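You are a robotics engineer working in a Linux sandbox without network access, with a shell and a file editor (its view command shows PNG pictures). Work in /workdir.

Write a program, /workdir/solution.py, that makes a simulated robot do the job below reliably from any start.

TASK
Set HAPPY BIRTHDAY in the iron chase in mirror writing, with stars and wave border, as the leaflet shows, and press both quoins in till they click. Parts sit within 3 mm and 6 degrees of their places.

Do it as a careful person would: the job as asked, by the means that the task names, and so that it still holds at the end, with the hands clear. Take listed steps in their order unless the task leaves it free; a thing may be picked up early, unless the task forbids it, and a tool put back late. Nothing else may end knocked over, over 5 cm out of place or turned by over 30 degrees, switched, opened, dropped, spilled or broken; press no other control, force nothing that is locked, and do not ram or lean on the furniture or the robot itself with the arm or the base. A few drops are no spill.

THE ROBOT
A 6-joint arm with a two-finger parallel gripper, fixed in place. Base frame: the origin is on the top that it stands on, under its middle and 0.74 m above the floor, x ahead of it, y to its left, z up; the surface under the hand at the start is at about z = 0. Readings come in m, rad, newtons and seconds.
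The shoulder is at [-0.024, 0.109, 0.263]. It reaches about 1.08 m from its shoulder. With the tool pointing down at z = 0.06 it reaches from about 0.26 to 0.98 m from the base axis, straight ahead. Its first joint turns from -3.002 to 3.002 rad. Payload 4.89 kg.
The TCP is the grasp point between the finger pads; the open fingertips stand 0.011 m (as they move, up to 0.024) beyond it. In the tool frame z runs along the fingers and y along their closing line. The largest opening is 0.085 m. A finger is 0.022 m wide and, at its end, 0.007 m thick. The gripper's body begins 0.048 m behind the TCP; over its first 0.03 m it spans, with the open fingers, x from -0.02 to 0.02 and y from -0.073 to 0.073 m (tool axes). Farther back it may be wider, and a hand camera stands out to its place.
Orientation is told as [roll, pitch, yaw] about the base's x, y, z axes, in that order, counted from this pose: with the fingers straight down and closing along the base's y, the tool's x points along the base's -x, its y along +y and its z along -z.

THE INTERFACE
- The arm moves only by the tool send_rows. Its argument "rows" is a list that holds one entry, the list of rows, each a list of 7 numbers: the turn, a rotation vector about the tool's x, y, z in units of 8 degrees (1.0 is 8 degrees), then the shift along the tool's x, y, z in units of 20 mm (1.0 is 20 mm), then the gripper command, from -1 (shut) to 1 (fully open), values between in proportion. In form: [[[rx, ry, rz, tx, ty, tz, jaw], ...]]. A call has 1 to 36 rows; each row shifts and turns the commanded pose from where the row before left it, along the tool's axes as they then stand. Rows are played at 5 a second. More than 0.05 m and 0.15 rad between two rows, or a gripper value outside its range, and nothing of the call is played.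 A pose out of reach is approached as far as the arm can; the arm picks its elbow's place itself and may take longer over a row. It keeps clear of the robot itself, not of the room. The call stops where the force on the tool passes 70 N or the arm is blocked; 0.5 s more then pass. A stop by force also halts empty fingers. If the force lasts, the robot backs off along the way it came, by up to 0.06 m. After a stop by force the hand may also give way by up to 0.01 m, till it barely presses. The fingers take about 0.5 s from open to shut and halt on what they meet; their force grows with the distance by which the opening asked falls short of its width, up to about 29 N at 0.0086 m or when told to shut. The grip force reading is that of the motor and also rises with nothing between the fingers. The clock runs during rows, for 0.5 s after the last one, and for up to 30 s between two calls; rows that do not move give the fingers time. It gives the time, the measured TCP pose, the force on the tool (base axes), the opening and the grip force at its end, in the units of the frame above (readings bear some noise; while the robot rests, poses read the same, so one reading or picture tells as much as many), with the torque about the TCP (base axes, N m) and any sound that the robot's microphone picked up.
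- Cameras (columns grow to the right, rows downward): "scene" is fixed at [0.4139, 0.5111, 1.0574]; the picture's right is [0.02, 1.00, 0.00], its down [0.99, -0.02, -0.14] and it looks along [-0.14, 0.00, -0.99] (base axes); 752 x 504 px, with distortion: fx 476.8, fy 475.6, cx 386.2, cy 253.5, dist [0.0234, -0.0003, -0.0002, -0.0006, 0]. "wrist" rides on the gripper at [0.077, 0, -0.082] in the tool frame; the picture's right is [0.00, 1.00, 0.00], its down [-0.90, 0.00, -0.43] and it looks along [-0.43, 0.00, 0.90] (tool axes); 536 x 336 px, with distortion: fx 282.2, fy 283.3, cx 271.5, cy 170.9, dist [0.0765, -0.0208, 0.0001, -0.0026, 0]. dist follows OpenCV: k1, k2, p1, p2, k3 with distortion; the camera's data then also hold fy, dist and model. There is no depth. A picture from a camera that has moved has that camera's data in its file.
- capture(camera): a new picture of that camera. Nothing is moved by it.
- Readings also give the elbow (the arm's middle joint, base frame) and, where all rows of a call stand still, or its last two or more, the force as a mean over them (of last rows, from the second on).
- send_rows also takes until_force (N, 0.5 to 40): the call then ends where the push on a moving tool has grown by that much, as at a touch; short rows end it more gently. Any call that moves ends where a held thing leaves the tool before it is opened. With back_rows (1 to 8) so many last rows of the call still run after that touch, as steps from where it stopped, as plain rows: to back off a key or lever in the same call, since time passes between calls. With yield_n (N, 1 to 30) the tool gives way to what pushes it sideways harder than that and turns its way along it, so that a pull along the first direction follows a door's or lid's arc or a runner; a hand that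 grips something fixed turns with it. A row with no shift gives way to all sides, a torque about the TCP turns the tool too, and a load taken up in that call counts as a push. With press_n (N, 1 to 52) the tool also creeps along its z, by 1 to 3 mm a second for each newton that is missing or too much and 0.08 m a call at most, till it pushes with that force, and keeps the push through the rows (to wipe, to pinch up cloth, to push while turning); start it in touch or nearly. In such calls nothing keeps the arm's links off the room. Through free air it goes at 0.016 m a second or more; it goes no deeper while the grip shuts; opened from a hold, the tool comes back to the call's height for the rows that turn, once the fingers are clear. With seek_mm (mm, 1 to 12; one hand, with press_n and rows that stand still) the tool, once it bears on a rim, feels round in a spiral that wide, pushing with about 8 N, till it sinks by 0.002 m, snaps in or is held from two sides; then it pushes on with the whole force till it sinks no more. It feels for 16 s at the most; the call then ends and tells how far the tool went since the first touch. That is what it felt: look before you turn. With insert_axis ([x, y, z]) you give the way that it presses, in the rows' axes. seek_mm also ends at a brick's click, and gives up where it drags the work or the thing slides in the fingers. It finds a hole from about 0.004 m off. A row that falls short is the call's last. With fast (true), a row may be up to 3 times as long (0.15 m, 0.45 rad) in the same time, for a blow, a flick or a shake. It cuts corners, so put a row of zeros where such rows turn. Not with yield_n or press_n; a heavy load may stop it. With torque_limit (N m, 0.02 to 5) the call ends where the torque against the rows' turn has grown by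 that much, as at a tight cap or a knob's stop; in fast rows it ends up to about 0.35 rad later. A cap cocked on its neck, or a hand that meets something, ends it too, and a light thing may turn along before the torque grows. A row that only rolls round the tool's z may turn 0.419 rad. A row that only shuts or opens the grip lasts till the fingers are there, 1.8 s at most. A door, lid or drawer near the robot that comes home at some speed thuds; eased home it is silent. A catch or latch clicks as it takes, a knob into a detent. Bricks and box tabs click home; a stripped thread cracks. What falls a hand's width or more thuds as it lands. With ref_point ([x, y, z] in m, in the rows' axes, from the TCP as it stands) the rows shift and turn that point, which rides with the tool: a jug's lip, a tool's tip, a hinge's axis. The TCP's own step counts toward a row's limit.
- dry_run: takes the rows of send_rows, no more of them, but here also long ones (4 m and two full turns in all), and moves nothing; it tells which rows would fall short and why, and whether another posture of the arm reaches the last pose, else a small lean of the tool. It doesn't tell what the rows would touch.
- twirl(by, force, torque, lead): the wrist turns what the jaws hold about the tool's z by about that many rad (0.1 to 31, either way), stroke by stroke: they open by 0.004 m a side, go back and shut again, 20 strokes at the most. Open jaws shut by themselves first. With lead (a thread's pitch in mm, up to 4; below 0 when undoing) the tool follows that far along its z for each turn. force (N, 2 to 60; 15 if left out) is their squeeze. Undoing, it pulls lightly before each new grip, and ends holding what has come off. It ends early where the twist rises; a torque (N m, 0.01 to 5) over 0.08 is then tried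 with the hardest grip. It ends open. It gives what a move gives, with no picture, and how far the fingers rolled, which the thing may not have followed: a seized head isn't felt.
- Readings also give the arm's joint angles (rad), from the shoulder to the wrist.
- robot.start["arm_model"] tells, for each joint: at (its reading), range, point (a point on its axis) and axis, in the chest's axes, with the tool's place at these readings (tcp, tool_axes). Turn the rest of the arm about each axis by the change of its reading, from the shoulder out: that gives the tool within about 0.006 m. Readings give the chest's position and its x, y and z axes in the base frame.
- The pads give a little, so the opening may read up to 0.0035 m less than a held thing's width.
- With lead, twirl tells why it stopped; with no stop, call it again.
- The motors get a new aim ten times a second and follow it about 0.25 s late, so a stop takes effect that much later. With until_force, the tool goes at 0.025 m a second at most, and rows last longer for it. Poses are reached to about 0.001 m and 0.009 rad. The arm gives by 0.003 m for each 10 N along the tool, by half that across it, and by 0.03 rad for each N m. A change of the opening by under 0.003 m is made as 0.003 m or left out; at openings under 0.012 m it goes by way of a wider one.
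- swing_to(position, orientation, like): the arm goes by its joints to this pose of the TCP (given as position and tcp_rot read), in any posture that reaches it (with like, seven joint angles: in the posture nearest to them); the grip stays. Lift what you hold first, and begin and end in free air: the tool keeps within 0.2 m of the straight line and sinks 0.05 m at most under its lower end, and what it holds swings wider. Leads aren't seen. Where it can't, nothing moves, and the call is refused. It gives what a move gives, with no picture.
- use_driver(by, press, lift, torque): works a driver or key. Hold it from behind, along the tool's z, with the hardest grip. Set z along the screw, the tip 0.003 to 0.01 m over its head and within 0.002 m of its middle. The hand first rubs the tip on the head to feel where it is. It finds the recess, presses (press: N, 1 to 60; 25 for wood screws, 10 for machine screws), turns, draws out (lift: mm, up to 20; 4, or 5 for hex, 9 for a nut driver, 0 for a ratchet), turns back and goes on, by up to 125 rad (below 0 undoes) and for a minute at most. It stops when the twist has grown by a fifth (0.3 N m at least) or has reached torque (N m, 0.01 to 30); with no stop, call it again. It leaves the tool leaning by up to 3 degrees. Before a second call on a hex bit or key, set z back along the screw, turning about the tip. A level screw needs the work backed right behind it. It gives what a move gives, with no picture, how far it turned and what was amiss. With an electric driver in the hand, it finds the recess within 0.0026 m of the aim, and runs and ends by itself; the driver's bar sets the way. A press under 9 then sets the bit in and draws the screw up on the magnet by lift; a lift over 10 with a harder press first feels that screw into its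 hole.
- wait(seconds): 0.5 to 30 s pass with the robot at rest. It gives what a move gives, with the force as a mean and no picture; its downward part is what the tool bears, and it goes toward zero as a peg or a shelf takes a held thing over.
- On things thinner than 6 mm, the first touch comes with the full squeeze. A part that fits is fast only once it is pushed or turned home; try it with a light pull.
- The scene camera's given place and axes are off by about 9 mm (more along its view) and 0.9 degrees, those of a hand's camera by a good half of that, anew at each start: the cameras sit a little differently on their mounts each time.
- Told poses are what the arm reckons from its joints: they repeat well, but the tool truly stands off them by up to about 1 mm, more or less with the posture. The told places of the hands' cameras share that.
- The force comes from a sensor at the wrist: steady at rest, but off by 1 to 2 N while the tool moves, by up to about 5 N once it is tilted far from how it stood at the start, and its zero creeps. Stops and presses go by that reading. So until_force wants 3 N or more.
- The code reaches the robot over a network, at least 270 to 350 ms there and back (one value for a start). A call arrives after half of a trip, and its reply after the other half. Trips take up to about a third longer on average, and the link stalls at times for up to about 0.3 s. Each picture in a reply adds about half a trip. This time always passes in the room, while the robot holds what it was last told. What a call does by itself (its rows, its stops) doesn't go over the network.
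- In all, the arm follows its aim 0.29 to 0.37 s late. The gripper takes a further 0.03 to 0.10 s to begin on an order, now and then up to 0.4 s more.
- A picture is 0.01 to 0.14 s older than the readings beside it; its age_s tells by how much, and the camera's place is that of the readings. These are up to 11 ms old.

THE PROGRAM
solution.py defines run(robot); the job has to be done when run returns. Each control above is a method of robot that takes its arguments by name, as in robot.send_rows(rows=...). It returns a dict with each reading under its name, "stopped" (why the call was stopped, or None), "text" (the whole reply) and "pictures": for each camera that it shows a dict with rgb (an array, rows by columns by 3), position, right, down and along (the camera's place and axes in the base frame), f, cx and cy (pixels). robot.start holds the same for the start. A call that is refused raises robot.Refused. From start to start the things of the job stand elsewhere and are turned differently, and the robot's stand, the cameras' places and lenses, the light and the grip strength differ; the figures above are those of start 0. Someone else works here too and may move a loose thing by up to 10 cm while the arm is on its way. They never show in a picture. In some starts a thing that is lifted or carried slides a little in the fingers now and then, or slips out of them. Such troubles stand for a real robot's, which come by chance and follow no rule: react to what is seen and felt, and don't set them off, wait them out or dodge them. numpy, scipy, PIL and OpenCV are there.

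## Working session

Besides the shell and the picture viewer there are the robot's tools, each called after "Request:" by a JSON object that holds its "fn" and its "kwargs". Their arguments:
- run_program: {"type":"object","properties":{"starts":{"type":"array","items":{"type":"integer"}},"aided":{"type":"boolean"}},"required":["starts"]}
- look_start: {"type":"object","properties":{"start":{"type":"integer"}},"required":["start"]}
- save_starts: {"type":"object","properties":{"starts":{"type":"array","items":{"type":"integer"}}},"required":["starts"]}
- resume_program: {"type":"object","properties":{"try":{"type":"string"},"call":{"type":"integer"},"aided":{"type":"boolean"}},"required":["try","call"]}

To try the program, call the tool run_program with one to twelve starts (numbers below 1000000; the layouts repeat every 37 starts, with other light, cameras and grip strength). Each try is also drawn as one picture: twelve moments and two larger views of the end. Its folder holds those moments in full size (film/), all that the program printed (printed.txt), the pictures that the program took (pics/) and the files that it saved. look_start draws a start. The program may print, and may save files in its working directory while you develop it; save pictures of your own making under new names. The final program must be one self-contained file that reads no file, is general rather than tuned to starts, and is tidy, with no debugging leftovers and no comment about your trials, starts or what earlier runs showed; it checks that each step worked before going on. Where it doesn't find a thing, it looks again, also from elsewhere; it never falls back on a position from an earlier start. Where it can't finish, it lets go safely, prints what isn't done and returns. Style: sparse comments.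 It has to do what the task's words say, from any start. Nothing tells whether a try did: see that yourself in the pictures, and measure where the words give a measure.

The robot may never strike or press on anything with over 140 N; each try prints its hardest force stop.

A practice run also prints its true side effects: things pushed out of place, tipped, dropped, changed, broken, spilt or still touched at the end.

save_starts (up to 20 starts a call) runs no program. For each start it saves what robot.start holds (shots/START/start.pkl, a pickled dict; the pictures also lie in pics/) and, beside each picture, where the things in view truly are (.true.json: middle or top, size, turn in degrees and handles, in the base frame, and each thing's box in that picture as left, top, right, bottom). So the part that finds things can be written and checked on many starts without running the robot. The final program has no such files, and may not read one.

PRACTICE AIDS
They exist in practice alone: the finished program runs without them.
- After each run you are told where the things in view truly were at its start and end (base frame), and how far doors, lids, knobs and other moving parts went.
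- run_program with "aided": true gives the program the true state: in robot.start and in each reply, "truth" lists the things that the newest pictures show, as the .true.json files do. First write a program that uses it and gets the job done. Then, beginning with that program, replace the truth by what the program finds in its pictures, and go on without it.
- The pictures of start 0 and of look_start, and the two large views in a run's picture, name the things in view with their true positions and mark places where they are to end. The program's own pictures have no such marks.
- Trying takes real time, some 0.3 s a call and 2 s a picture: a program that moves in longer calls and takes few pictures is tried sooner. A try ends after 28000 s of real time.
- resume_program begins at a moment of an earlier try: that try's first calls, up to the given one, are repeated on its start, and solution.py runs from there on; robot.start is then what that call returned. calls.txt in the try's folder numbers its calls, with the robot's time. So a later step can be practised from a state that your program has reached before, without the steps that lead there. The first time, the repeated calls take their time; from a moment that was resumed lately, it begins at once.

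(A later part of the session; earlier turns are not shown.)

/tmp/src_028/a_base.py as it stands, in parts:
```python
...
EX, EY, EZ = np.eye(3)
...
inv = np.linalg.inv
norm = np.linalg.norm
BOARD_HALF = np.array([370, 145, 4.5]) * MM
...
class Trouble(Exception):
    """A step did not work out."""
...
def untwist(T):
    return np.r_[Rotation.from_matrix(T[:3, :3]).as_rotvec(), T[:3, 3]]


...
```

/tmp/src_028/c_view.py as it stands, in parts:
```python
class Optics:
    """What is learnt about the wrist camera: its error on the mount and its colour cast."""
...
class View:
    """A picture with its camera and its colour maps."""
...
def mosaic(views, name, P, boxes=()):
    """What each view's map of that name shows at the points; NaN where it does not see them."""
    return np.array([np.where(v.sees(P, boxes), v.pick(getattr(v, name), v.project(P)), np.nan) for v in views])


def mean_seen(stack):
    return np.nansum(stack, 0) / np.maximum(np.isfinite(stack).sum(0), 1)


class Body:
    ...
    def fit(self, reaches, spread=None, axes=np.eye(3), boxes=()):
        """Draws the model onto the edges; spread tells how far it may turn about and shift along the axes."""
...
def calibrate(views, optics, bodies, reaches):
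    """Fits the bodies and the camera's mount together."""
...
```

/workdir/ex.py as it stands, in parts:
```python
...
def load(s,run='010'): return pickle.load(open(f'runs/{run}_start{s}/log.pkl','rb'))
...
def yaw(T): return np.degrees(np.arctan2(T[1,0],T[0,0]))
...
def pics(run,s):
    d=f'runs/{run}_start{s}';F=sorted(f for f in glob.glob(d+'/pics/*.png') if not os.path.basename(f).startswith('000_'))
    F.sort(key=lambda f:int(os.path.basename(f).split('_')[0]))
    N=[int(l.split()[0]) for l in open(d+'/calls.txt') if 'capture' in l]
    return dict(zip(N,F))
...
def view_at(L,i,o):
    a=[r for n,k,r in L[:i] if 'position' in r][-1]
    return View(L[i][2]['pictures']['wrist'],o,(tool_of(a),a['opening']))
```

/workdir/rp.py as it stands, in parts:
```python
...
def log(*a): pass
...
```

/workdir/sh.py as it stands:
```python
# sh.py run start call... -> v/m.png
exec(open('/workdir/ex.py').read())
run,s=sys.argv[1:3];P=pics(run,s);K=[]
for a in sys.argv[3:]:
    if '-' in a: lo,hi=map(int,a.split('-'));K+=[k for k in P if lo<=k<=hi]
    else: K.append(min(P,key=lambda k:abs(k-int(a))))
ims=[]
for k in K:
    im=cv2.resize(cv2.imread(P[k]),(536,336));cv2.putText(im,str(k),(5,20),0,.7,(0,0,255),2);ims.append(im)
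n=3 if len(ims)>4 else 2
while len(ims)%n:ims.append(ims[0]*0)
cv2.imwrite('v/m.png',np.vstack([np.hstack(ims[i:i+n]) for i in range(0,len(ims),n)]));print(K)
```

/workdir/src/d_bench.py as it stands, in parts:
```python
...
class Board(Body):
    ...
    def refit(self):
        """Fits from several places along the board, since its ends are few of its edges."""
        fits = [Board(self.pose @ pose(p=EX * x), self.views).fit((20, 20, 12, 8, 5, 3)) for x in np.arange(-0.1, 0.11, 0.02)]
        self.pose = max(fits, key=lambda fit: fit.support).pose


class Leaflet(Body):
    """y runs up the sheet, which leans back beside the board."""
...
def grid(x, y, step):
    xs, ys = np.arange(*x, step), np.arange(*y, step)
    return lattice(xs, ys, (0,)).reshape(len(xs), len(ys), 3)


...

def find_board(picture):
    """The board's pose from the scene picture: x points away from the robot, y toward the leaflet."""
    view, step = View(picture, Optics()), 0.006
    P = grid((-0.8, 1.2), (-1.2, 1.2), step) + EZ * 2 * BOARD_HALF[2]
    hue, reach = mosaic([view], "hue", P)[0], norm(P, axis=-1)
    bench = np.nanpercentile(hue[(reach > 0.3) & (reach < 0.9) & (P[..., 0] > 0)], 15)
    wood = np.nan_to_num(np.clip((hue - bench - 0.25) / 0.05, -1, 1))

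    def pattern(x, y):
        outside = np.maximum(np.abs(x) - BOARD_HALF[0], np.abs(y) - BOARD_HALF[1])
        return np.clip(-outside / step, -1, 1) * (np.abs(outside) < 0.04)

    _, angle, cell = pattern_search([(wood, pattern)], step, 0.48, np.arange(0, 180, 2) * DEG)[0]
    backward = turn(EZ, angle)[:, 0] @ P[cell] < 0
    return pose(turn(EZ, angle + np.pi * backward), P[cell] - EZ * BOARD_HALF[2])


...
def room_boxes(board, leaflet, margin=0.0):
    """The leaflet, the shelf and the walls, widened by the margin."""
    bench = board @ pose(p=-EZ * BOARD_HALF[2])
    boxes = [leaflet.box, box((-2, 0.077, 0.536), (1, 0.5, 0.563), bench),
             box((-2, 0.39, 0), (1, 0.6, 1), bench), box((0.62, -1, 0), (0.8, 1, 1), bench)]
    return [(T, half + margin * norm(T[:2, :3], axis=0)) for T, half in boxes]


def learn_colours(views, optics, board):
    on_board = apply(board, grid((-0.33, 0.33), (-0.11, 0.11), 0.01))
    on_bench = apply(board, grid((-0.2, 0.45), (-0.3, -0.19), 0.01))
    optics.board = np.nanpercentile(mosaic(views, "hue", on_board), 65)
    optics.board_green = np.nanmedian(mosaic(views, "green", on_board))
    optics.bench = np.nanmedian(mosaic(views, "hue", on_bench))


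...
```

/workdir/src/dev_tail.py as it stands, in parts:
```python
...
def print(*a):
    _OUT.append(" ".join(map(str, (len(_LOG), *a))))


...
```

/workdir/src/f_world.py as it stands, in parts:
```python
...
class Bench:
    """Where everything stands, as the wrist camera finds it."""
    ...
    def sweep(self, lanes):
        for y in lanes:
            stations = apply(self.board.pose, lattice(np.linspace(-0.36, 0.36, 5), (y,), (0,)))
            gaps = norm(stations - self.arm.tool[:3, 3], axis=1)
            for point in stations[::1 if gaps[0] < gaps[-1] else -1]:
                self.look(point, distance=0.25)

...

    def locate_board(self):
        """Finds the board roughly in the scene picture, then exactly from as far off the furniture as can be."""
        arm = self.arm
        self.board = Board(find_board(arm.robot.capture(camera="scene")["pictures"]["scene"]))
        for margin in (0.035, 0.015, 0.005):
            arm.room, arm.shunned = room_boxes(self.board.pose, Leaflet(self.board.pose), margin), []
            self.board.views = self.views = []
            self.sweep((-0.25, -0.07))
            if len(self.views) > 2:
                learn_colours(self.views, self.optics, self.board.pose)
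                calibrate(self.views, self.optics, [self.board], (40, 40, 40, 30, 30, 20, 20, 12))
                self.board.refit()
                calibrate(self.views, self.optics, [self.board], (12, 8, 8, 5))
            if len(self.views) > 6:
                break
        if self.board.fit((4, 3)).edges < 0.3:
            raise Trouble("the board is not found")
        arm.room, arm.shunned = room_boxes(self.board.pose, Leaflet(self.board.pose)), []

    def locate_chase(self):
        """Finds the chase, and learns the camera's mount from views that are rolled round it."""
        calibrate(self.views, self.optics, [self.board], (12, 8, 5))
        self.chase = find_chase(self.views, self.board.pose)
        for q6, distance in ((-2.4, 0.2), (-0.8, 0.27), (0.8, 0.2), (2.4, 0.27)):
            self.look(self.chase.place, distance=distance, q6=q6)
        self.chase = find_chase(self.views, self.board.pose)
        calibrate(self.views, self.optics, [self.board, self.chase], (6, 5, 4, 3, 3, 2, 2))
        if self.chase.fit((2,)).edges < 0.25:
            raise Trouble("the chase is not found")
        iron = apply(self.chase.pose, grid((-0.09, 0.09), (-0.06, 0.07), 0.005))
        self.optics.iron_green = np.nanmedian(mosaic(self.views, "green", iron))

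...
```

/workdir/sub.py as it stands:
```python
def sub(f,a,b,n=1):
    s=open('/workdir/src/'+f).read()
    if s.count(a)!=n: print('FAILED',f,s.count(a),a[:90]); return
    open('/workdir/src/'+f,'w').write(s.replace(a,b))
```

View /workdir/v/m.png

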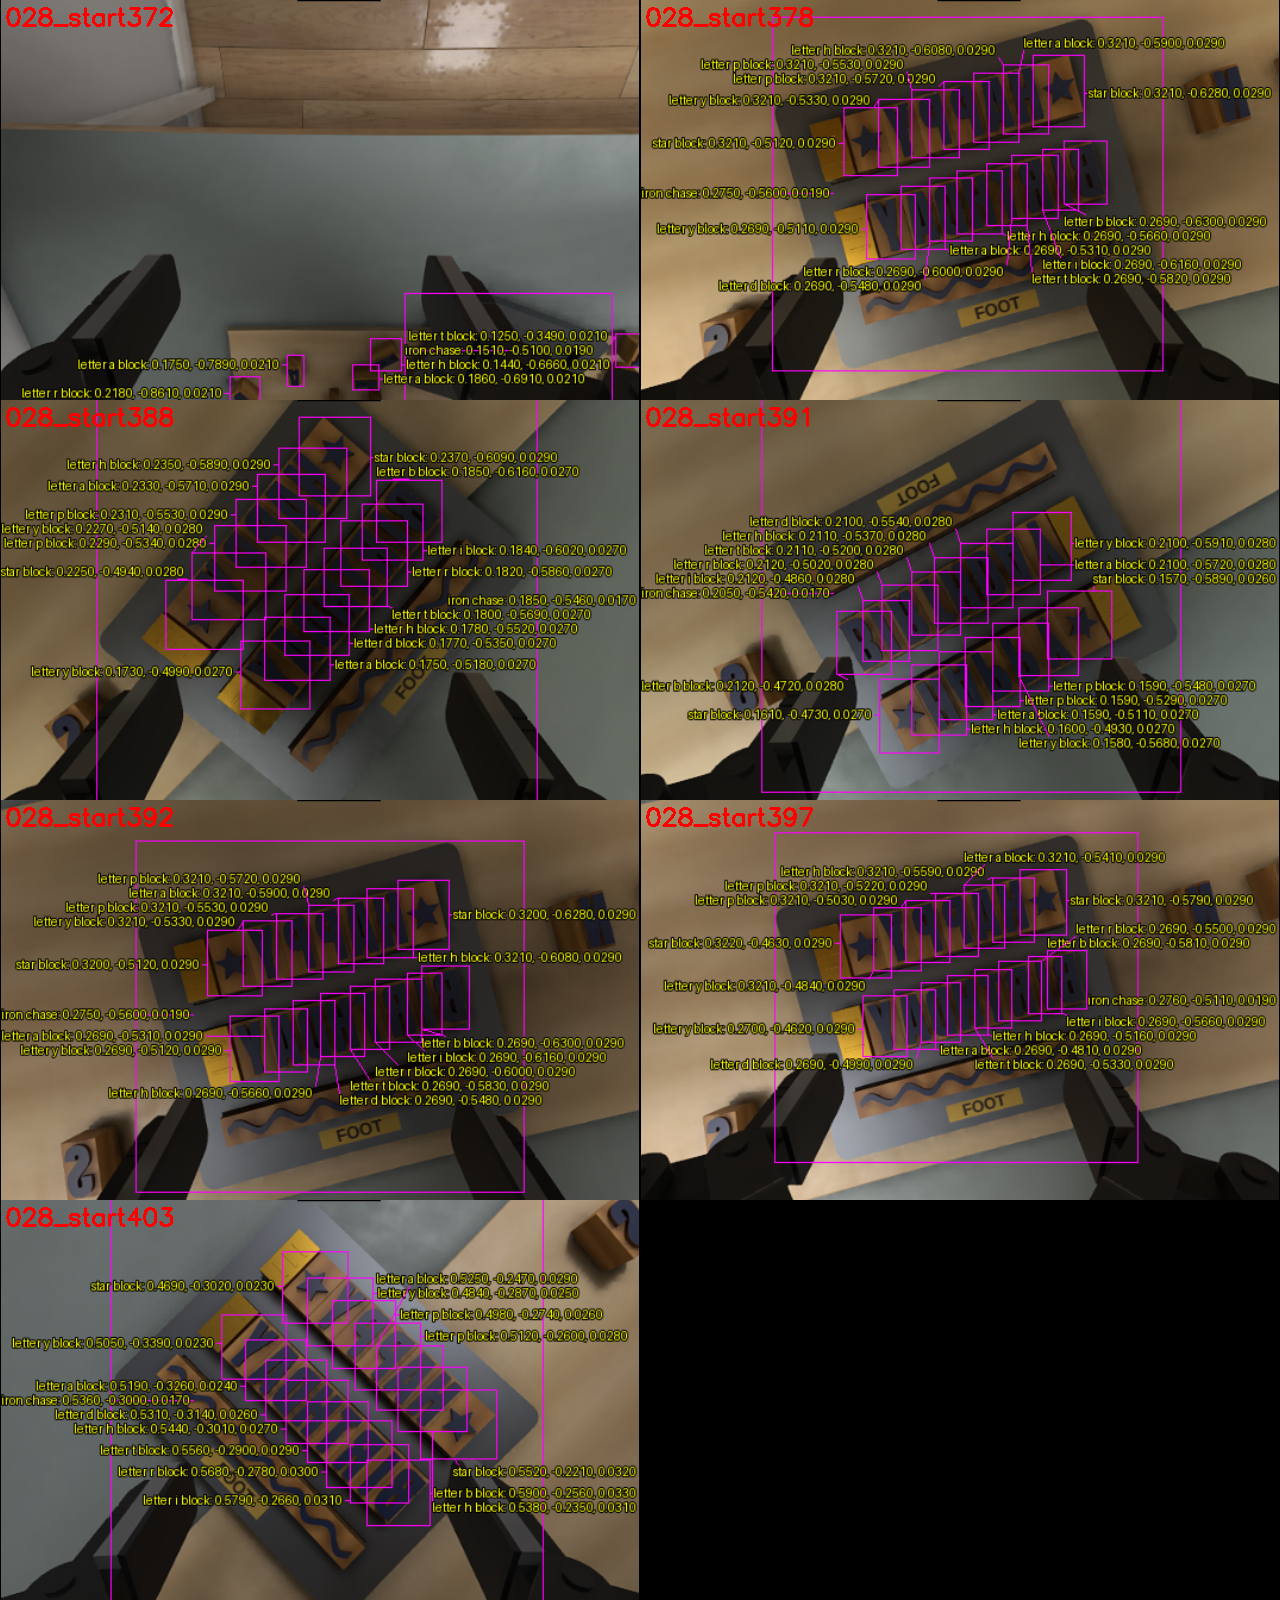

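Request:
{"fn": "run_program", "kwargs": {"starts": [372,1112,1075,1008,1065,1111,1044], "aided": true}}

```text
start 372: the program ran to its end; ended at 1374 s after 534 calls; force stops 0; side effects: none; picture: runs/036_start372/film.png
truly, at the start (base frame, m): iron chase middle [0.151, -0.51, 0.019], turned 68.0 degrees; star block middle [0.238, -0.126, 0.017], turned 175.0 degrees; letter h block middle [0.334, -0.363, 0.021], turned 148.0 degrees; letter a block middle [0.186, -0.691, 0.021], turned 5.0 degrees; letter p block middle [0.277, -0.179, 0.021], turned -147.0 degrees; letter p block middle [0.24, -0.345, 0.021], turned -93.0 degrees; letter y block middle [0.287, -0.878, 0.021], turned 162.0 degrees; star block middle [0.368, -0.834, 0.021], turned 62.0 degrees; letter b block middle [0.318, -0.656, 0.021], turned 102.0 degrees; letter i block middle [0.251, -0.244, 0.021], turned -132.0 degrees; letter r block middle [0.218, -0.861, 0.021], turned 128.0 degrees; letter t block middle [0.125, -0.349, 0.021], turned -90.0 degrees; letter h block middle [0.144, -0.666, 0.021], turned 35.0 degrees; letter d block middle [0.087, -0.291, 0.009], turned -62.0 degrees; letter a block middle [0.175, -0.789, 0.021], turned -87.0 degrees; letter y block middle [0.336, -0.152, 0.021], turned -159.0 degrees
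truly, at the end (base frame, m): iron chase middle [0.151, -0.51, 0.019], turned 68.0 degrees; star block middle [0.091, -0.537, 0.029], turned 68.0 degrees; letter h block middle [0.159, -0.507, 0.029], turned 68.0 degrees; letter a block middle [0.12, -0.465, 0.029], turned 68.0 degrees; letter p block middle [0.106, -0.5, 0.029], turned 68.0 degrees; letter p block middle [0.113, -0.482, 0.029], turned 68.0 degrees; letter y block middle [0.099, -0.518, 0.029], turned 68.0 degrees; star block middle [0.134, -0.43, 0.029], turned 68.0 degrees; letter b block middle [0.183, -0.447, 0.029], turned 68.0 degrees; letter i block middle [0.178, -0.461, 0.029], turned -112.0 degrees; letter r block middle [0.172, -0.475, 0.029], turned 68.0 degrees; letter t block middle [0.166, -0.491, 0.029], turned 68.0 degrees; letter h block middle [0.127, -0.448, 0.029], turned 68.0 degrees; letter d block middle [0.153, -0.523, 0.029], turned 68.0 degrees; letter a block middle [0.146, -0.539, 0.029], turned 68.0 degrees; letter y block middle [0.139, -0.557, 0.029], turned 68.0 degrees
0 troubles; 534 The forme is set, and both quoins have clicked. 534 time 1373.3 cpu 224 calls 534 pictures 132

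start 1112: the program ran to its end; ended at 1419 s after 541 calls; force stops 0; side effects: none; picture: runs/036_start1112/film.png
truly, at the start (base frame, m): iron chase middle [0.151, -0.51, 0.019], turned 68.0 degrees; star block middle [0.238, -0.126, 0.017], turned 175.0 degrees; letter h block middle [0.334, -0.363, 0.021], turned 148.0 degrees; letter a block middle [0.186, -0.691, 0.021], turned 5.0 degrees; letter p block middle [0.277, -0.179, 0.021], turned -147.0 degrees; letter p block middle [0.24, -0.345, 0.021], turned -93.0 degrees; letter y block middle [0.287, -0.878, 0.021], turned 162.0 degrees; star block middle [0.368, -0.834, 0.021], turned 62.0 degrees; letter b block middle [0.318, -0.656, 0.021], turned 102.0 degrees; letter i block middle [0.251, -0.244, 0.021], turned -132.0 degrees; letter r block middle [0.218, -0.861, 0.021], turned 128.0 degrees; letter t block middle [0.125, -0.349, 0.021], turned -90.0 degrees; letter h block middle [0.144, -0.666, 0.021], turned 35.0 degrees; letter d block middle [0.087, -0.291, 0.009], turned -62.0 degrees; letter a block middle [0.175, -0.789, 0.021], turned -87.0 degrees; letter y block middle [0.336, -0.152, 0.021], turned -159.0 degrees
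truly, at the end (base frame, m): iron chase middle [0.151, -0.51, 0.019], turned 68.0 degrees; star block middle [0.091, -0.537, 0.029], turned 68.0 degrees; letter h block middle [0.16, -0.507, 0.029], turned 68.0 degrees; letter a block middle [0.12, -0.465, 0.029], turned 68.0 degrees; letter p block middle [0.106, -0.5, 0.029], turned 68.0 degrees; letter p block middle [0.113, -0.482, 0.029], turned 68.0 degrees; letter y block middle [0.099, -0.518, 0.029], turned 68.0 degrees; star block middle [0.134, -0.43, 0.029], turned 68.0 degrees; letter b block middle [0.183, -0.447, 0.029], turned 68.0 degrees; letter i block middle [0.178, -0.461, 0.029], turned -112.0 degrees; letter r block middle [0.172, -0.475, 0.029], turned 68.0 degrees; letter t block middle [0.166, -0.492, 0.029], turned 68.0 degrees; letter h block middle [0.127, -0.448, 0.029], turned 68.0 degrees; letter d block middle [0.153, -0.523, 0.029], turned 68.0 degrees; letter a block middle [0.146, -0.54, 0.029], turned 67.0 degrees; letter y block middle [0.139, -0.558, 0.029], turned 68.0 degrees
0 troubles; 541 The forme is set, and both quoins have clicked. 541 time 1418.1 cpu 273 calls 541 pictures 136

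start 1075: the program ran to its end; ended at 1551 s after 569 calls; force stops 0; side effects: none; picture: runs/036_start1075/film.png
truly, at the start (base frame, m): iron chase middle [0.151, -0.51, 0.019], turned 68.0 degrees; star block middle [0.237, -0.126, 0.017], turned 175.0 degrees; letter h block middle [0.334, -0.363, 0.021], turned 148.0 degrees; letter a block middle [0.186, -0.691, 0.021], turned 5.0 degrees; letter p block middle [0.277, -0.179, 0.021], turned -147.0 degrees; letter p block middle [0.24, -0.345, 0.021], turned -93.0 degrees; letter y block middle [0.287, -0.878, 0.021], turned 162.0 degrees; star block middle [0.368, -0.834, 0.021], turned 62.0 degrees; letter b block middle [0.318, -0.656, 0.021], turned 102.0 degrees; letter i block middle [0.251, -0.244, 0.021], turned -132.0 degrees; letter r block middle [0.218, -0.861, 0.021], turned 128.0 degrees; letter t block middle [0.125, -0.349, 0.021], turned -90.0 degrees; letter h block middle [0.144, -0.666, 0.021], turned 35.0 degrees; letter d block middle [0.087, -0.291, 0.009], turned -62.0 degrees; letter a block middle [0.175, -0.789, 0.021], turned -87.0 degrees; letter y block middle [0.336, -0.152, 0.021], turned -159.0 degrees
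truly, at the end (base frame, m): iron chase middle [0.151, -0.51, 0.019], turned 68.0 degrees; star block middle [0.091, -0.538, 0.029], turned 68.0 degrees; letter h block middle [0.159, -0.507, 0.029], turned 68.0 degrees; letter a block middle [0.12, -0.465, 0.029], turned 68.0 degrees; letter p block middle [0.106, -0.5, 0.029], turned 68.0 degrees; letter p block middle [0.113, -0.482, 0.029], turned 68.0 degrees; letter y block middle [0.098, -0.518, 0.029], turned 68.0 degrees; star block middle [0.134, -0.43, 0.029], turned 68.0 degrees; letter b block middle [0.184, -0.447, 0.029], turned 68.0 degrees; letter i block middle [0.178, -0.461, 0.029], turned -112.0 degrees; letter r block middle [0.172, -0.476, 0.029], turned 68.0 degrees; letter t block middle [0.166, -0.492, 0.029], turned 68.0 degrees; letter h block middle [0.127, -0.449, 0.029], turned 68.0 degrees; letter d block middle [0.153, -0.524, 0.029], turned 68.0 degrees; letter a block middle [0.146, -0.54, 0.029], turned 68.0 degrees; letter y block middle [0.139, -0.558, 0.029], turned 68.0 degrees
1 troubles; 569 The forme is set, and both quoins have clicked. 569 time 1549.9 cpu 252 calls 569 pictures 141

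start 1008: the program ran to its end; ended at 1219 s after 491 calls; force stops 0; side effects: none; picture: runs/036_start1008/film.png
truly, at the start (base frame, m): iron chase middle [0.166, 0.555, 0.019], turned 45.0 degrees; star block middle [-0.154, 0.518, 0.011], turned 147.0 degrees; letter h block middle [-0.063, 0.476, 0.021], turned -96.0 degrees; letter a block middle [0.366, 0.658, 0.021], turned -165.0 degrees; letter p block middle [0.243, 0.41, 0.012], turned -152.0 degrees; letter p block middle [0.061, 0.471, 0.021], turned 99.0 degrees; letter y block middle [0.261, 0.904, 0.021], turned 6.0 degrees; star block middle [0.388, 0.882, 0.011], turned -162.0 degrees; letter b block middle [0.253, 0.734, 0.021], turned 129.0 degrees; letter i block middle [0.283, 0.45, 0.012], turned 104.0 degrees; letter r block middle [0.368, 0.775, 0.021], turned -135.0 degrees; letter t block middle [0.015, 0.371, 0.021], turned -163.0 degrees; letter h block middle [0.312, 0.624, 0.021], turned -21.0 degrees; letter d block middle [0.067, 0.278, 0.016], turned 61.0 degrees; letter a block middle [0.361, 0.577, 0.017], turned -105.0 degrees; letter y block middle [-0.138, 0.353, 0.021], turned 128.0 degrees
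truly, at the end (base frame, m): iron chase middle [0.166, 0.555, 0.019], turned 45.0 degrees; star block middle [0.182, 0.636, 0.029], turned 45.0 degrees; letter h block middle [0.175, 0.555, 0.029], turned 45.0 degrees; letter a block middle [0.15, 0.53, 0.029], turned 45.0 degrees; letter p block middle [0.129, 0.582, 0.029], turned 45.0 degrees; letter p block middle [0.142, 0.596, 0.029], turned 45.0 degrees; letter y block middle [0.137, 0.517, 0.029], turned 45.0 degrees; star block middle [0.1, 0.554, 0.029], turned 45.0 degrees; letter b block middle [0.22, 0.601, 0.029], turned 45.0 degrees; letter i block middle [0.21, 0.59, 0.029], turned 45.0 degrees; letter r block middle [0.199, 0.579, 0.029], turned 45.0 degrees; letter t block middle [0.187, 0.566, 0.029], turned 45.0 degrees; letter h block middle [0.168, 0.621, 0.029], turned 45.0 degrees; letter d block middle [0.162, 0.542, 0.029], turned 45.0 degrees; letter a block middle [0.155, 0.609, 0.029], turned 45.0 degrees; letter y block middle [0.115, 0.568, 0.029], turned 45.0 degrees
0 troubles; 491 The forme is set, and both quoins have clicked. 491 time 1218.3 cpu 229 calls 491 pictures 128

start 1065: the program ran to its end; ended at 407 s after 265 calls; force stops 0; side effects: none; picture: runs/036_start1065/film.png
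truly, at the start (base frame, m): iron chase middle [0.313, 0.51, 0.017], turned 138.0 degrees; star block middle [-0.014, 0.431, 0.021], turned 5.0 degrees; letter h block middle [0.089, 0.52, 0.021], turned -118.0 degrees; letter a block middle [0.522, 0.751, 0.021], turned 109.0 degrees; letter p block middle [0.22, 0.315, 0.012], turned 71.0 degrees; letter p block middle [0.11, 0.449, 0.021], turned 42.0 degrees; letter y block middle [0.317, 0.815, 0.021], turned -120.0 degrees; star block middle [0.449, 0.781, 0.021], turned -9.0 degrees; letter b block middle [0.23, 0.78, 0.021], turned 63.0 degrees; letter i block middle [-0.042, 0.339, 0.021], turned -64.0 degrees; letter r block middle [0.44, 0.849, 0.021], turned 105.0 degrees; letter t block middle [0.092, 0.263, 0.021], turned -149.0 degrees; letter h block middle [0.408, 0.598, 0.021], turned -75.0 degrees; letter d block middle [0.083, 0.348, 0.021], turned -78.0 degrees; letter a block middle [0.416, 0.687, 0.021], turned 89.0 degrees; letter y block middle [-0.033, 0.476, 0.021], turned 132.0 degrees
truly, at the end (base frame, m): iron chase middle [0.313, 0.51, 0.017], turned 138.0 degrees; star block middle [-0.014, 0.431, 0.021], turned 5.0 degrees; letter h block middle [0.089, 0.52, 0.021], turned -118.0 degrees; letter a block middle [0.522, 0.751, 0.021], turned 109.0 degrees; letter p block middle [0.22, 0.315, 0.012], turned 71.0 degrees; letter p block middle [0.11, 0.449, 0.021], turned 42.0 degrees; letter y block middle [0.317, 0.815, 0.021], turned -120.0 degrees; star block middle [0.449, 0.781, 0.021], turned -9.0 degrees; letter b block middle [0.23, 0.78, 0.021], turned 63.0 degrees; letter i block middle [-0.042, 0.339, 0.021], turned -64.0 degrees; letter r block middle [0.44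, 0.849, 0.021], turned 105.0 degrees; letter t block middle [0.092, 0.263, 0.021], turned -149.0 degrees; letter h block middle [0.408, 0.598, 0.021], turned -75.0 degrees; letter d block middle [0.083, 0.348, 0.021], turned -78.0 degrees; letter a block middle [0.416, 0.687, 0.021], turned 89.0 degrees; letter y block middle [-0.033, 0.476, 0.021], turned 132.0 degrees
12 troubles; 265 Not done: the quoin of line 2 is not pressed in. 265 time 406.5 cpu 67 calls 265 pictures 132

start 1111: the program ran to its end; ended at 1045 s after 428 calls; force stops 0; side effects: none; picture: runs/036_start1111/film.png
truly, at the start (base frame, m): iron chase middle [0.237, 0.555, 0.019], turned 45.0 degrees; star block middle [0.007, 0.431, 0.021], turned -135.0 degrees; letter h block middle [-0.029, 0.532, 0.021], turned -126.0 degrees; letter a block middle [0.429, 0.677, 0.021], turned 39.0 degrees; letter p block middle [0.045, 0.385, 0.021], turned 50.0 degrees; letter p block middle [0.056, 0.486, 0.021], turned 122.0 degrees; letter y block middle [0.427, 0.745, 0.021], turned 20.0 degrees; star block middle [0.468, 0.846, 0.021], turned 122.0 degrees; letter b block middle [0.225, 0.771, 0.021], turned 70.0 degrees; letter i block middle [0.219, 0.361, 0.016], turned -150.0 degrees; letter r block middle [0.401, 0.87, 0.021], turned -74.0 degrees; letter t block middle [0.251, 0.398, 0.017], turned 64.0 degrees; letter h block middle [0.389, 0.636, 0.021], turned 45.0 degrees; letter d block middle [0.395, 0.48, 0.012], turned -97.0 degrees; letter a block middle [0.509, 0.775, 0.021], turned 149.0 degrees; wave border middle [0.145, 0.647, 0.021], turned 45.0 degrees
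truly, at the end (base frame, m): iron chase middle [0.237, 0.556, 0.019], turned 45.0 degrees; star block middle [0.253, 0.636, 0.029], turned 45.0 degrees; letter h block middle [0.245, 0.555, 0.029], turned 45.0 degrees; letter a block middle [0.226, 0.609, 0.029], turned 45.0 degrees; letter p block middle [0.199, 0.582, 0.029], turned 45.0 degrees; letter p block middle [0.213, 0.596, 0.029], turned 45.0 degrees; letter y block middle [0.185, 0.569, 0.029], turned 45.0 degrees; star block middle [0.171, 0.554, 0.029], turned 45.0 degrees; letter b block middle [0.291, 0.601, 0.029], turned 45.0 degrees; letter i block middle [0.281, 0.59, 0.029], turned -135.0 degrees; letter r block middle [0.269, 0.579, 0.029], turned 45.0 degrees; letter t block middle [0.257, 0.567, 0.029], turned 45.0 degrees; letter h block middle [0.239, 0.622, 0.029], turned 45.0 degrees; letter d block middle [0.233, 0.543, 0.029], turned 45.0 degrees; letter a block middle [0.221, 0.53, 0.029], turned 45.0 degrees; letter y block middle [0.207, 0.517, 0.029], turned 45.0 degrees
0 troubles; 428 The forme is set, and both quoins have clicked. 428 time 1044.6 cpu 182 calls 428 pictures 104

start 1044: the program ran to its end; ended at 1496 s after 562 calls; force stops 0; side effects: none; picture: runs/036_start1044/film.png
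truly, at the start (base frame, m): iron chase middle [0.275, -0.56, 0.019], turned -90.0 degrees; star block middle [0.45, -0.325, 0.021], turned -160.0 degrees; letter h block middle [0.45, -0.475, 0.021], turned 174.0 degrees; letter a block middle [0.238, -0.843, 0.021], turned -75.0 degrees; letter p block middle [0.276, -0.235, 0.021], turned 20.0 degrees; letter p block middle [0.468, -0.556, 0.01], turned -3.0 degrees; letter y block middle [0.289, -0.924, 0.021], turned 93.0 degrees; star block middle [0.353, -0.781, 0.021], turned 26.0 degrees; letter b block middle [0.406, -0.771, 0.021], turned 38.0 degrees; letter i block middle [0.146, -0.317, 0.006], turned 0.0 degrees; letter r block middle [0.342, -0.906, 0.021], turned 83.0 degrees; letter t block middle [0.053, -0.549, 0.012], turned 46.0 degrees; letter h block middle [0.239, -0.781, 0.021], turned -36.0 degrees; letter d block middle [0.301, -0.305, 0.021], turned 7.0 degrees; letter a block middle [0.103, -0.715, 0.012], turned 150.0 degrees; letter y block middle [0.401, -0.208, 0.021], turned 62.0 degrees
truly, at the end (base frame, m): iron chase middle [0.275, -0.561, 0.019], turned -90.0 degrees; star block middle [0.321, -0.512, 0.029], turned -90.0 degrees; letter h block middle [0.268, -0.566, 0.029], turned -90.0 degrees; letter a block middle [0.269, -0.531, 0.029], turned -90.0 degrees; letter p block middle [0.321, -0.572, 0.029], turned -90.0 degrees; letter p block middle [0.321, -0.553, 0.029], turned -90.0 degrees; letter y block middle [0.269, -0.512, 0.029], turned -90.0 degrees; star block middle [0.32, -0.628, 0.029], turned -90.0 degrees; letter b block middle [0.269, -0.631, 0.029], turned -90.0 degrees; letter i block middle [0.269, -0.616, 0.029], turned 90.0 degrees; letter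 r block middle [0.269, -0.6, 0.029], turned -90.0 degrees; letter t block middle [0.269, -0.583, 0.029], turned -90.0 degrees; letter h block middle [0.321, -0.609, 0.029], turned -90.0 degrees; letter d block middle [0.268, -0.549, 0.029], turned -90.0 degrees; letter a block middle [0.321, -0.591, 0.029], turned -90.0 degrees; letter y block middle [0.321, -0.533, 0.029], turned -90.0 degrees
0 troubles; 562 The forme is set, and both quoins have clicked. 562 time 1494.8 cpu 247 calls 562 pictures 140
```

```bash
cd /workdir; export OMP_NUM_THREADS=1; head -30 runs/036_start1065/out.txt; python3 sh.py 036 1065 1-24
```

```text
0 trouble 0.0m
22 Looking again: the board is not found
22 trouble 41.60
44 Looking again: the board is not found
44 trouble 75.40
66 Looking again: the board is not found
66 trouble 108.60
88 Looking again: the board is not found
88 trouble 142.30
110 Looking again: the board is not found
110 trouble 174.60
132 Looking again: the board is not found
132 trouble 206.80
154 Looking again: the board is not found
154 trouble 239.00
176 Looking again: the board is not found
176 trouble 271.10
198 Looking again: the board is not found
198 trouble 302.80
220 Looking again: the board is not found
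220 trouble 335.10
242 Looking again: the board is not found
242 trouble 368.40
264 Looking again: the board is not found
265 Not done: '*' is not set in line 1.
265 Not done: 'H' is not set in line 1.
265 Not done: 'A' is not set in line 1.
265 Not done: 'P' is not set in line 1.
265 Not done: 'P' is not set in line 1.
265 Not done: 'Y' is not set in line 1.
[1, 4, 6, 8, 10, 12, 14, 16, 18, 20, 22, 24]
```

View /workdir/v/m.png

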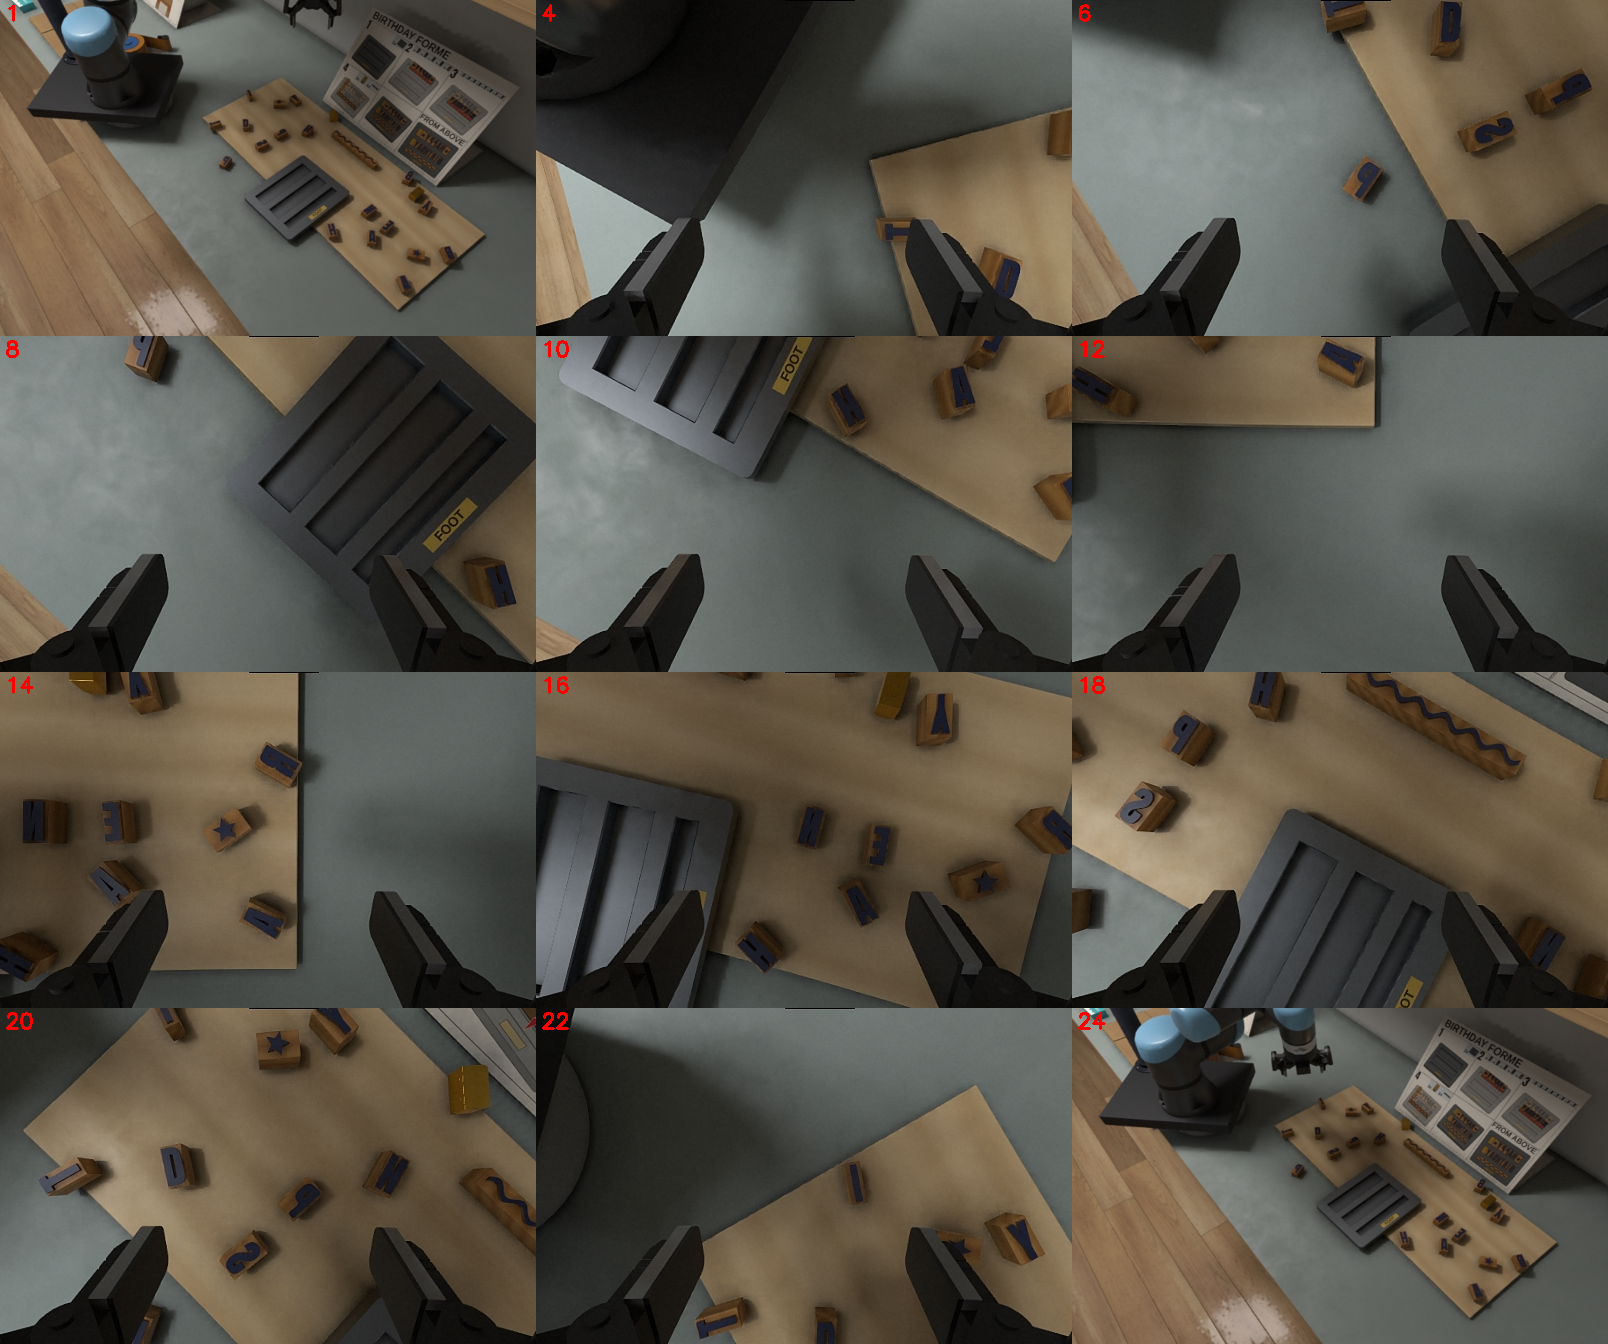

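```bash
cd /workdir; export OMP_NUM_THREADS=1; python3 - <<'E'
from sub import sub
sub('d_bench.py','''def find_board(picture):
    """The board's pose from the scene picture: x points away from the robot, y toward the leaflet."""
    view, step = View(picture, Optics()), 0.006
    P = grid((-0.8, 1.2), (-1.2, 1.2), step) + EZ * 2 * BOARD_HALF[2]
    hue, reach = mosaic([view], "hue", P)[0], norm(P, axis=-1)
    bench = np.nanpercentile(hue[(reach > 0.3) & (reach < 0.9) & (P[..., 0] > 0)], 15)
    wood = np.nan_to_num(np.clip((hue - bench - 0.25) / 0.05, -1, 1))
''','''def find_board(views):
    """The board's rough pose: x points away from the robot, y toward the leaflet."""
    step = 0.006
    P = grid((-0.8, 1.2), (-1.2, 1.2), step) + EZ * 2 * BOARD_HALF[2]
    hue, reach = mosaic(views, "hue", P), norm(P, axis=-1)
    bench = np.nanpercentile(hue[:, (reach > 0.3) & (reach < 0.9) & (P[..., 0] > 0)], 15)
    wood = mean_seen(np.clip((hue - bench - 0.25) / 0.05, -1, 1))
''')
s=open('src/f_world.py').read()
a=s.index('    def locate_board(self):');b=s.index('    def locate_chase(self):')
s=s[:a]+'''    def fit_board(self):
        self.optics.error = np.eye(4)
        self.board = Board(find_board(self.views), self.views)
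        learn_colours(self.views, self.optics, self.board.pose)
        calibrate(self.views, self.optics, [self.board], (30, 30, 20, 20, 12))
        self.board.refit()
        calibrate(self.views, self.optics, [self.board], (12, 8, 8, 5))

    def locate_board(self):
        """Finds the board roughly in the scene picture, then exactly from as far off the furniture as can be."""
        arm = self.arm
        self.board = Board(find_board([View(arm.robot.capture(camera="scene")["pictures"]["scene"], Optics())]))
        for margin in (0.035, 0.015, 0.005):
            arm.room, arm.shunned, self.views = room_boxes(self.board.pose, Leaflet(self.board.pose), margin), [], []
            self.sweep((-0.25, -0.07))
            if len(self.views) > 2:
                self.fit_board()
            if len(self.views) > 6:
                break
        if self.board.fit((4, 3)).edges < 0.3:
            raise Trouble("the board is not found")
        arm.room, arm.shunned = room_boxes(self.board.pose, Leaflet(self.board.pose)), []

'''+s[b:]
open('src/f_world.py','w').write(s)
E
grep -n "board.views" src/?_*.py
cat > t78.py <<'E'
exec(open('/workdir/rp.py').read())
k=int(sys.argv[1]);st=pickle.load(open('shots/0/start.pkl','rb'))
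B=pickle.load(open('/tmp/boards_old.pkl','rb'));seen=set();J=[]
for d in sorted(glob.glob('runs/*_start*'))[::-1]:
    run,s=d[5:8],int(d.split('start')[1])
    if s in seen or run<'014' or not os.path.exists(d+'/log.pkl'): continue
    seen.add(s);J.append((run,s))
for run,s in J[k::2]:
    try: st,L=pickle.load(open(f'runs/{run}_start{s}/log.pkl','rb'))
    except Exception: continue
    if st['time']>1: continue
    P=pics(run,s);b=Bench.__new__(Bench);b.optics=Optics();V=[]
    for i,(n,kk,r) in enumerate(L):
        if n=='capture' and kk['camera']=='wrist' and len(V)<10:
            r['pictures']['wrist']['rgb']=cv2.imread(P[i+1])[...,::-1].copy();V.append(view_at(L,i,b.optics))
    out=[]
    for n in (10,3):
        b.views=V[:n];b.optics.error=np.eye(4);T=find_board(b.views);b.fit_board();b.board.fit((4,3))
        if n==10: ref=b.board.pose
        out+=[round(b.board.edges,2),(untwist(inv(ref)@T)[[2,3,4]]*(57,1e3,1e3)).round(),(untwist(inv(ref)@b.board.pose)[[2,3,4]]*(57,1e3,1e3)).round()]
    print(s,s%37,ref[:2,3],round(yaw(ref),1),*out,flush=True)
E
(timeout 560 python3 t78.py 0 > /tmp/a0 2>&1 &  timeout 560 python3 t78.py 1 > /tmp/a1 2>&1; wait); cat /tmp/a0 /tmp/a1 | sort -k2n | tr -s ' ' | sed 's/\[ *-\?0\. *-\?0\. *-\?0\.\]//'
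```

```text
src/d_bench.py:92:def find_board(views):
src/f_world.py:241:            self.board.views = self.views
 return _nanquantile_unchecked(
numpy/lib/_nanfunctions_impl.py:1406: RuntimeWarning: All-NaN slice encountered
111 0 [0.179 0.615] 44.9 0.74 [1. 2. 2.]  0.8 [ 1. -3. 7.] [ 0. -4. 11.]
<string>:786: RuntimeWarning: All-NaN slice encountered
<string>:787: RuntimeWarning: All-NaN slice encountered
<string>:787: RuntimeWarning: All-NaN slice encountered
1111 1 [0.212 0.578] 45.1 0.8 [-1. -0. -3.]  0.84 [ 1. -0. -3.] [ 0. -4. 4.]
149 1 [0.212 0.578] 45.1 0.8 [-1. 4. -7.]  0.83 [ 1. -0. -3.] [-0. 2. 2.]
1075 2 [ 0.261 -0.51 ] -90.0 0.52 [ 0. 0. -5.]  0.68 [ 0. -186. -545.] [ -0. -286. -556.]
1112 2 [ 0.261 -0.511] -89.9 0.49 [-2. 5. -5.]  0.2 [ 62. -115. 175.] [ 68. -141. 179.]
2 2 [ 0.261 -0.512] -90.1 0.6 [ 2. -2. -5.]  0.53 [ 2. 136. -17.] [ 0. 36. -10.]
335 2 [ 0.261 -0.51 ] -90.0 0.59 [-0. -6. 1.]  0.31 [ 82. -198. 217.] [ 89. -228. 234.]
372 2 [ 0.26 -0.51] -89.9 0.43 [ -0. 0. -10.]  0.93 [ -2. 95. -538.] [ 0. 135. -552.]
151 3 [ 0.311 -0.558] -90.1 0.59 [ 2. 0. -7.]  0.89 [ 0. 37. -541.] [ 0. 38. -550.]
152 4 [0.178 0.615] 44.9 0.68 [ 1. -2. -2.]  0.86 [ 1. -65. -549.] [ 0. -15. -557.]
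116 5 [ 0.612 -0.182] -44.8 0.61 [-1. 6. -9.]  0.8 [ -1. 59. -548.] [ -0. 64. -554.]
302 6 [ 0.31 -0.561] -90.0 0.57 [-0. 3. -6.]  0.51 [ -2. -3. -12.] [-0. -4. -3.]
339 6 [ 0.31 -0.559] -89.8 0.45 [ 2. -1. -6.]  0.96 [ -0. 183. -552.] [ 0. 183. -561.]
6 6 [ 0.311 -0.561] -90.0 0.48 [-0. 3. -1.]  0.71 [ 4. -208. -547.] [ -0. -307. -558.]
155 7 [ 0.616 -0.177] -45.0 0.82 [ -1. 7. -14.]  0.89 [ -1. -70. -14.] [ -0. -6. -10.]
1044 8 [ 0.312 -0.561] -90.0 0.75 [-0. 9. -8.]  0.66 [ 2. -123. -20.] [ 0. -131. -9.]
378 8 [ 0.31 -0.56] -90.1 0.67 [ 0. -2. -6.]  0.67 [ 2. -122. -12.] [ 0. -113. -6.]
45 8 [ 0.31 -0.56] -90.0 0.8 [ 0. -2. -6.]  0.88 [ 0. 40. -552.] [ -0. 40. -562.]
1008 9 [0.143 0.579] 45.0 0.78 [-1. 1. -6.]  0.75 [ 1. -12. -1.] [ 0. -5. 2.]
342 9 [0.142 0.578] 45.0 0.78 [ -1. -1. -10.]  0.8 [ -1. -1. -10.] [ 0. -2. -3.]
9 9 [0.142 0.58 ] 44.9 0.79 [-1. 2. -7.]  0.83 [-1. 2. -7.] [-0. 1. -0.]
158 10 [0.179 0.614] 44.9 0.82 [ 1. -7. -5.]  0.86 [ 1. -11. -1.] [ 0. -4. 2.]
159 11 [ 0.615 -0.177] -45.0 0.66 [-1. -2. -5.]  0.75 [ -1. 71. -553.] [ 0. 91. -556.]
123 12 [0.559 0.312] 0.0 0.67 [-0. 3. -6.]  0.89 [ -0. -220. -546.] [ -0. -217. -557.]
13 13 [ 0.546 -0.103] -45.0 0.51 [ 1. -2. -1.]  0.56 [ 1. 137. -540.] [ 0. 135. -546.]
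309 13 [ 0.546 -0.106] -44.9 0.59 [ 1. -4. 1.]  0.59 [ 1. 143. -555.] [ 0. 145. -564.]
199 14 [0.179 0.616] 44.8 0.83 [-1. -4. -2.]  0.88 [-1. -4. -2.] [-0. -1. 5.]
126 15 [ 0.545 -0.247] -45.0 0.52 [ 1. -2. -0.]  0.85 [ 1. 245. -552.] [ -0. 225. -563.]
15 15 [ 0.545 -0.247] -44.9 0.68 [-1. 3. -4.]  0.77 [-1. 3. -4.] [-0. 1. 1.]
311 15 [ 0.545 -0.247] -45.0 0.59 [ 1. 2. -4.]  0.91 [ 1. -214. -560.] [ -0. -174. -565.]
348 15 [ 0.545 -0.248] -45.0 0.61 [-1. -6. -3.]  0.86 [ -1. -138. -551.] [ -0. -107. -556.]
201 16 [0.179 0.615] 45.0 0.83 [-1. -3. -1.]  0.88 [-1. -3. -1.] [ 0. -4. 4.]
202 17 [0.176 0.612] 45.2 0.86 [ 1. 1. -1.]  0.95 [ 1. 1. -1.] [-0. 1. 3.]
18 18 [ 0.309 -0.56 ] -90.0 0.5 [ 2. -2. -11.]  0.89 [ -0. 166. -539.] [ 0. 146. -547.]
388 18 [ 0.31 -0.561] -90.0 0.54 [-0. 3. 0.]  0.34 [ -0. -111. -6.] [ 0. -62. 1.]
204 19 [0.56 0.31] 0.0 0.79 [-0. 2. -4.]  0.86 [ -2. -64. -550.] [ -0. -60. -556.]
205 20 [0.561 0.311] 0.1 0.62 [-0. 1. -5.]  0.89 [ -0. -53. -551.] [ -0. -63. -562.]
132 21 [ 0.311 -0.561] -89.9 0.47 [-0. -3. -1.]  0.79 [ 2. -124. -547.] [ 0. -103. -557.]
391 21 [ 0.311 -0.56 ] -89.8 0.46 [ -0. -3. -13.]  0.68 [ -2. 26. -559.] [ -0. 33. -558.]
22 22 [ 0.31 -0.559] -89.9 0.65 [-0. -1. -6.]  0.96 [ -0. 178. -541.] [ -0. 154. -548.]
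392 22 [ 0.31 -0.56] -89.9 0.72 [-2. 4. -6.]  0.89 [ -0. 219. -540.] [ -0. 123. -546.]
208 23 [ 0.31 -0.56] -90.0 0.52 [-0. -2. -6.]  0.8 [ 2. -99. -540.] [ -0. -58. -550.]
246 24 [ 0.616 -0.18 ] -45.1 0.79 [-1. 1. -9.]  0.75 [ -1. 53. -551.] [ -0. 47. -558.]
25 25 [0.179 0.617] 44.8 0.81 [ 1. -4. -3.]  0.84 [ 1. -4. -3.] [-0. -0. 4.]
321 25 [0.177 0.613] 45.2 0.8 [-1. -0. -2.]  0.86 [ 1. -4. 2.] [-0. -3. 4.]
358 25 [0.178 0.613] 45.1 0.8 [ 1. -1. -9.]  0.88 [ 1. -1. -9.] [-0. 1. -2.]
248 26 [0.461 0.31 ] 0.0 0.6 [-0. -7. -4.]  0.82 [ -0. 83. -556.] [ 0. 66. -558.]
27 27 [ 0.31 -0.511] -90.0 0.69 [ 0. -1. -0.]  0.69 [ -2. -199. -546.] [ -0. -119. -556.]
397 27 [ 0.309 -0.512] -90.0 0.63 [ 0. 4. -11.]  0.89 [ 0. 94. -539.] [ -0. 99. -551.]
28 28 [ 0.308 -0.511] -90.0 0.67 [ 0. -1. -10.]  0.49 [ -2. -73. -10.] [ -0. -156. -3.]
1065 29 [0.212 0.578] 45.2 0.71 [-1. 0. -3.]  0.66 [ 90. -224. 223.] [ 89. -223. 220.]
251 29 [0.212 0.575] 45.2 0.61 [ -1. 2. -10.]  0.51 [ 1. -2. -5.] [-0. 1. -3.]
252 30 [ 0.616 -0.179] -45.1 0.6 [ 1. -3. -5.]  0.67 [ 1. 65. -539.] [ 0. 57. -553.]
326 30 [ 0.615 -0.178] -44.9 0.58 [ 1. -6. -10.]  0.46 [ 1. 176. -14.] [ 0. 175. -6.]
31 31 [0.177 0.614] 44.9 0.67 [ 1. -1. -2.]  0.62 [ 1. -9. -2.] [ 0. -3. 3.]
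364 31 [0.176 0.613] 45.1 0.67 [ 1. 1. -2.]  0.59 [ 1. 1. -2.] [-0. 3. 0.]
254 32 [ 0.311 -0.558] -89.9 0.55 [-0. -0. -7.]  0.86 [ -2. -259. -541.] [ -0. -239. -555.]
144 33 [ 0.615 -0.177] -45.0 0.67 [ 1. -6. -2.]  0.61 [-1. 15. -6.] [-0. 3. -1.]
403 33 [ 0.615 -0.178] -45.1 0.72 [ 1. 2. -9.]  0.83 [ 1. -142. -552.] [ 0. -62. -559.]
256 34 [ 0.31 -0.56] -89.9 0.57 [-0. -2. 0.]  0.98 [ -2. 147. -552.] [ 0. 207. -564.]
257 35 [0.561 0.312] 0.1 0.82 [-0. 1. -6.]  0.92 [ -0. -222. -558.] [ -0. -141. -569.]
332 36 [0.178 0.616] 44.9 0.83 [-1. 1. -7.]  0.89 [-1. 1. -7.] [-0. 3. -0.]
36 36 [0.178 0.614] 45.0 0.77 [-1. 7. -2.]  0.95 [-1. -2. -2.] [-0. 1. 3.]
```

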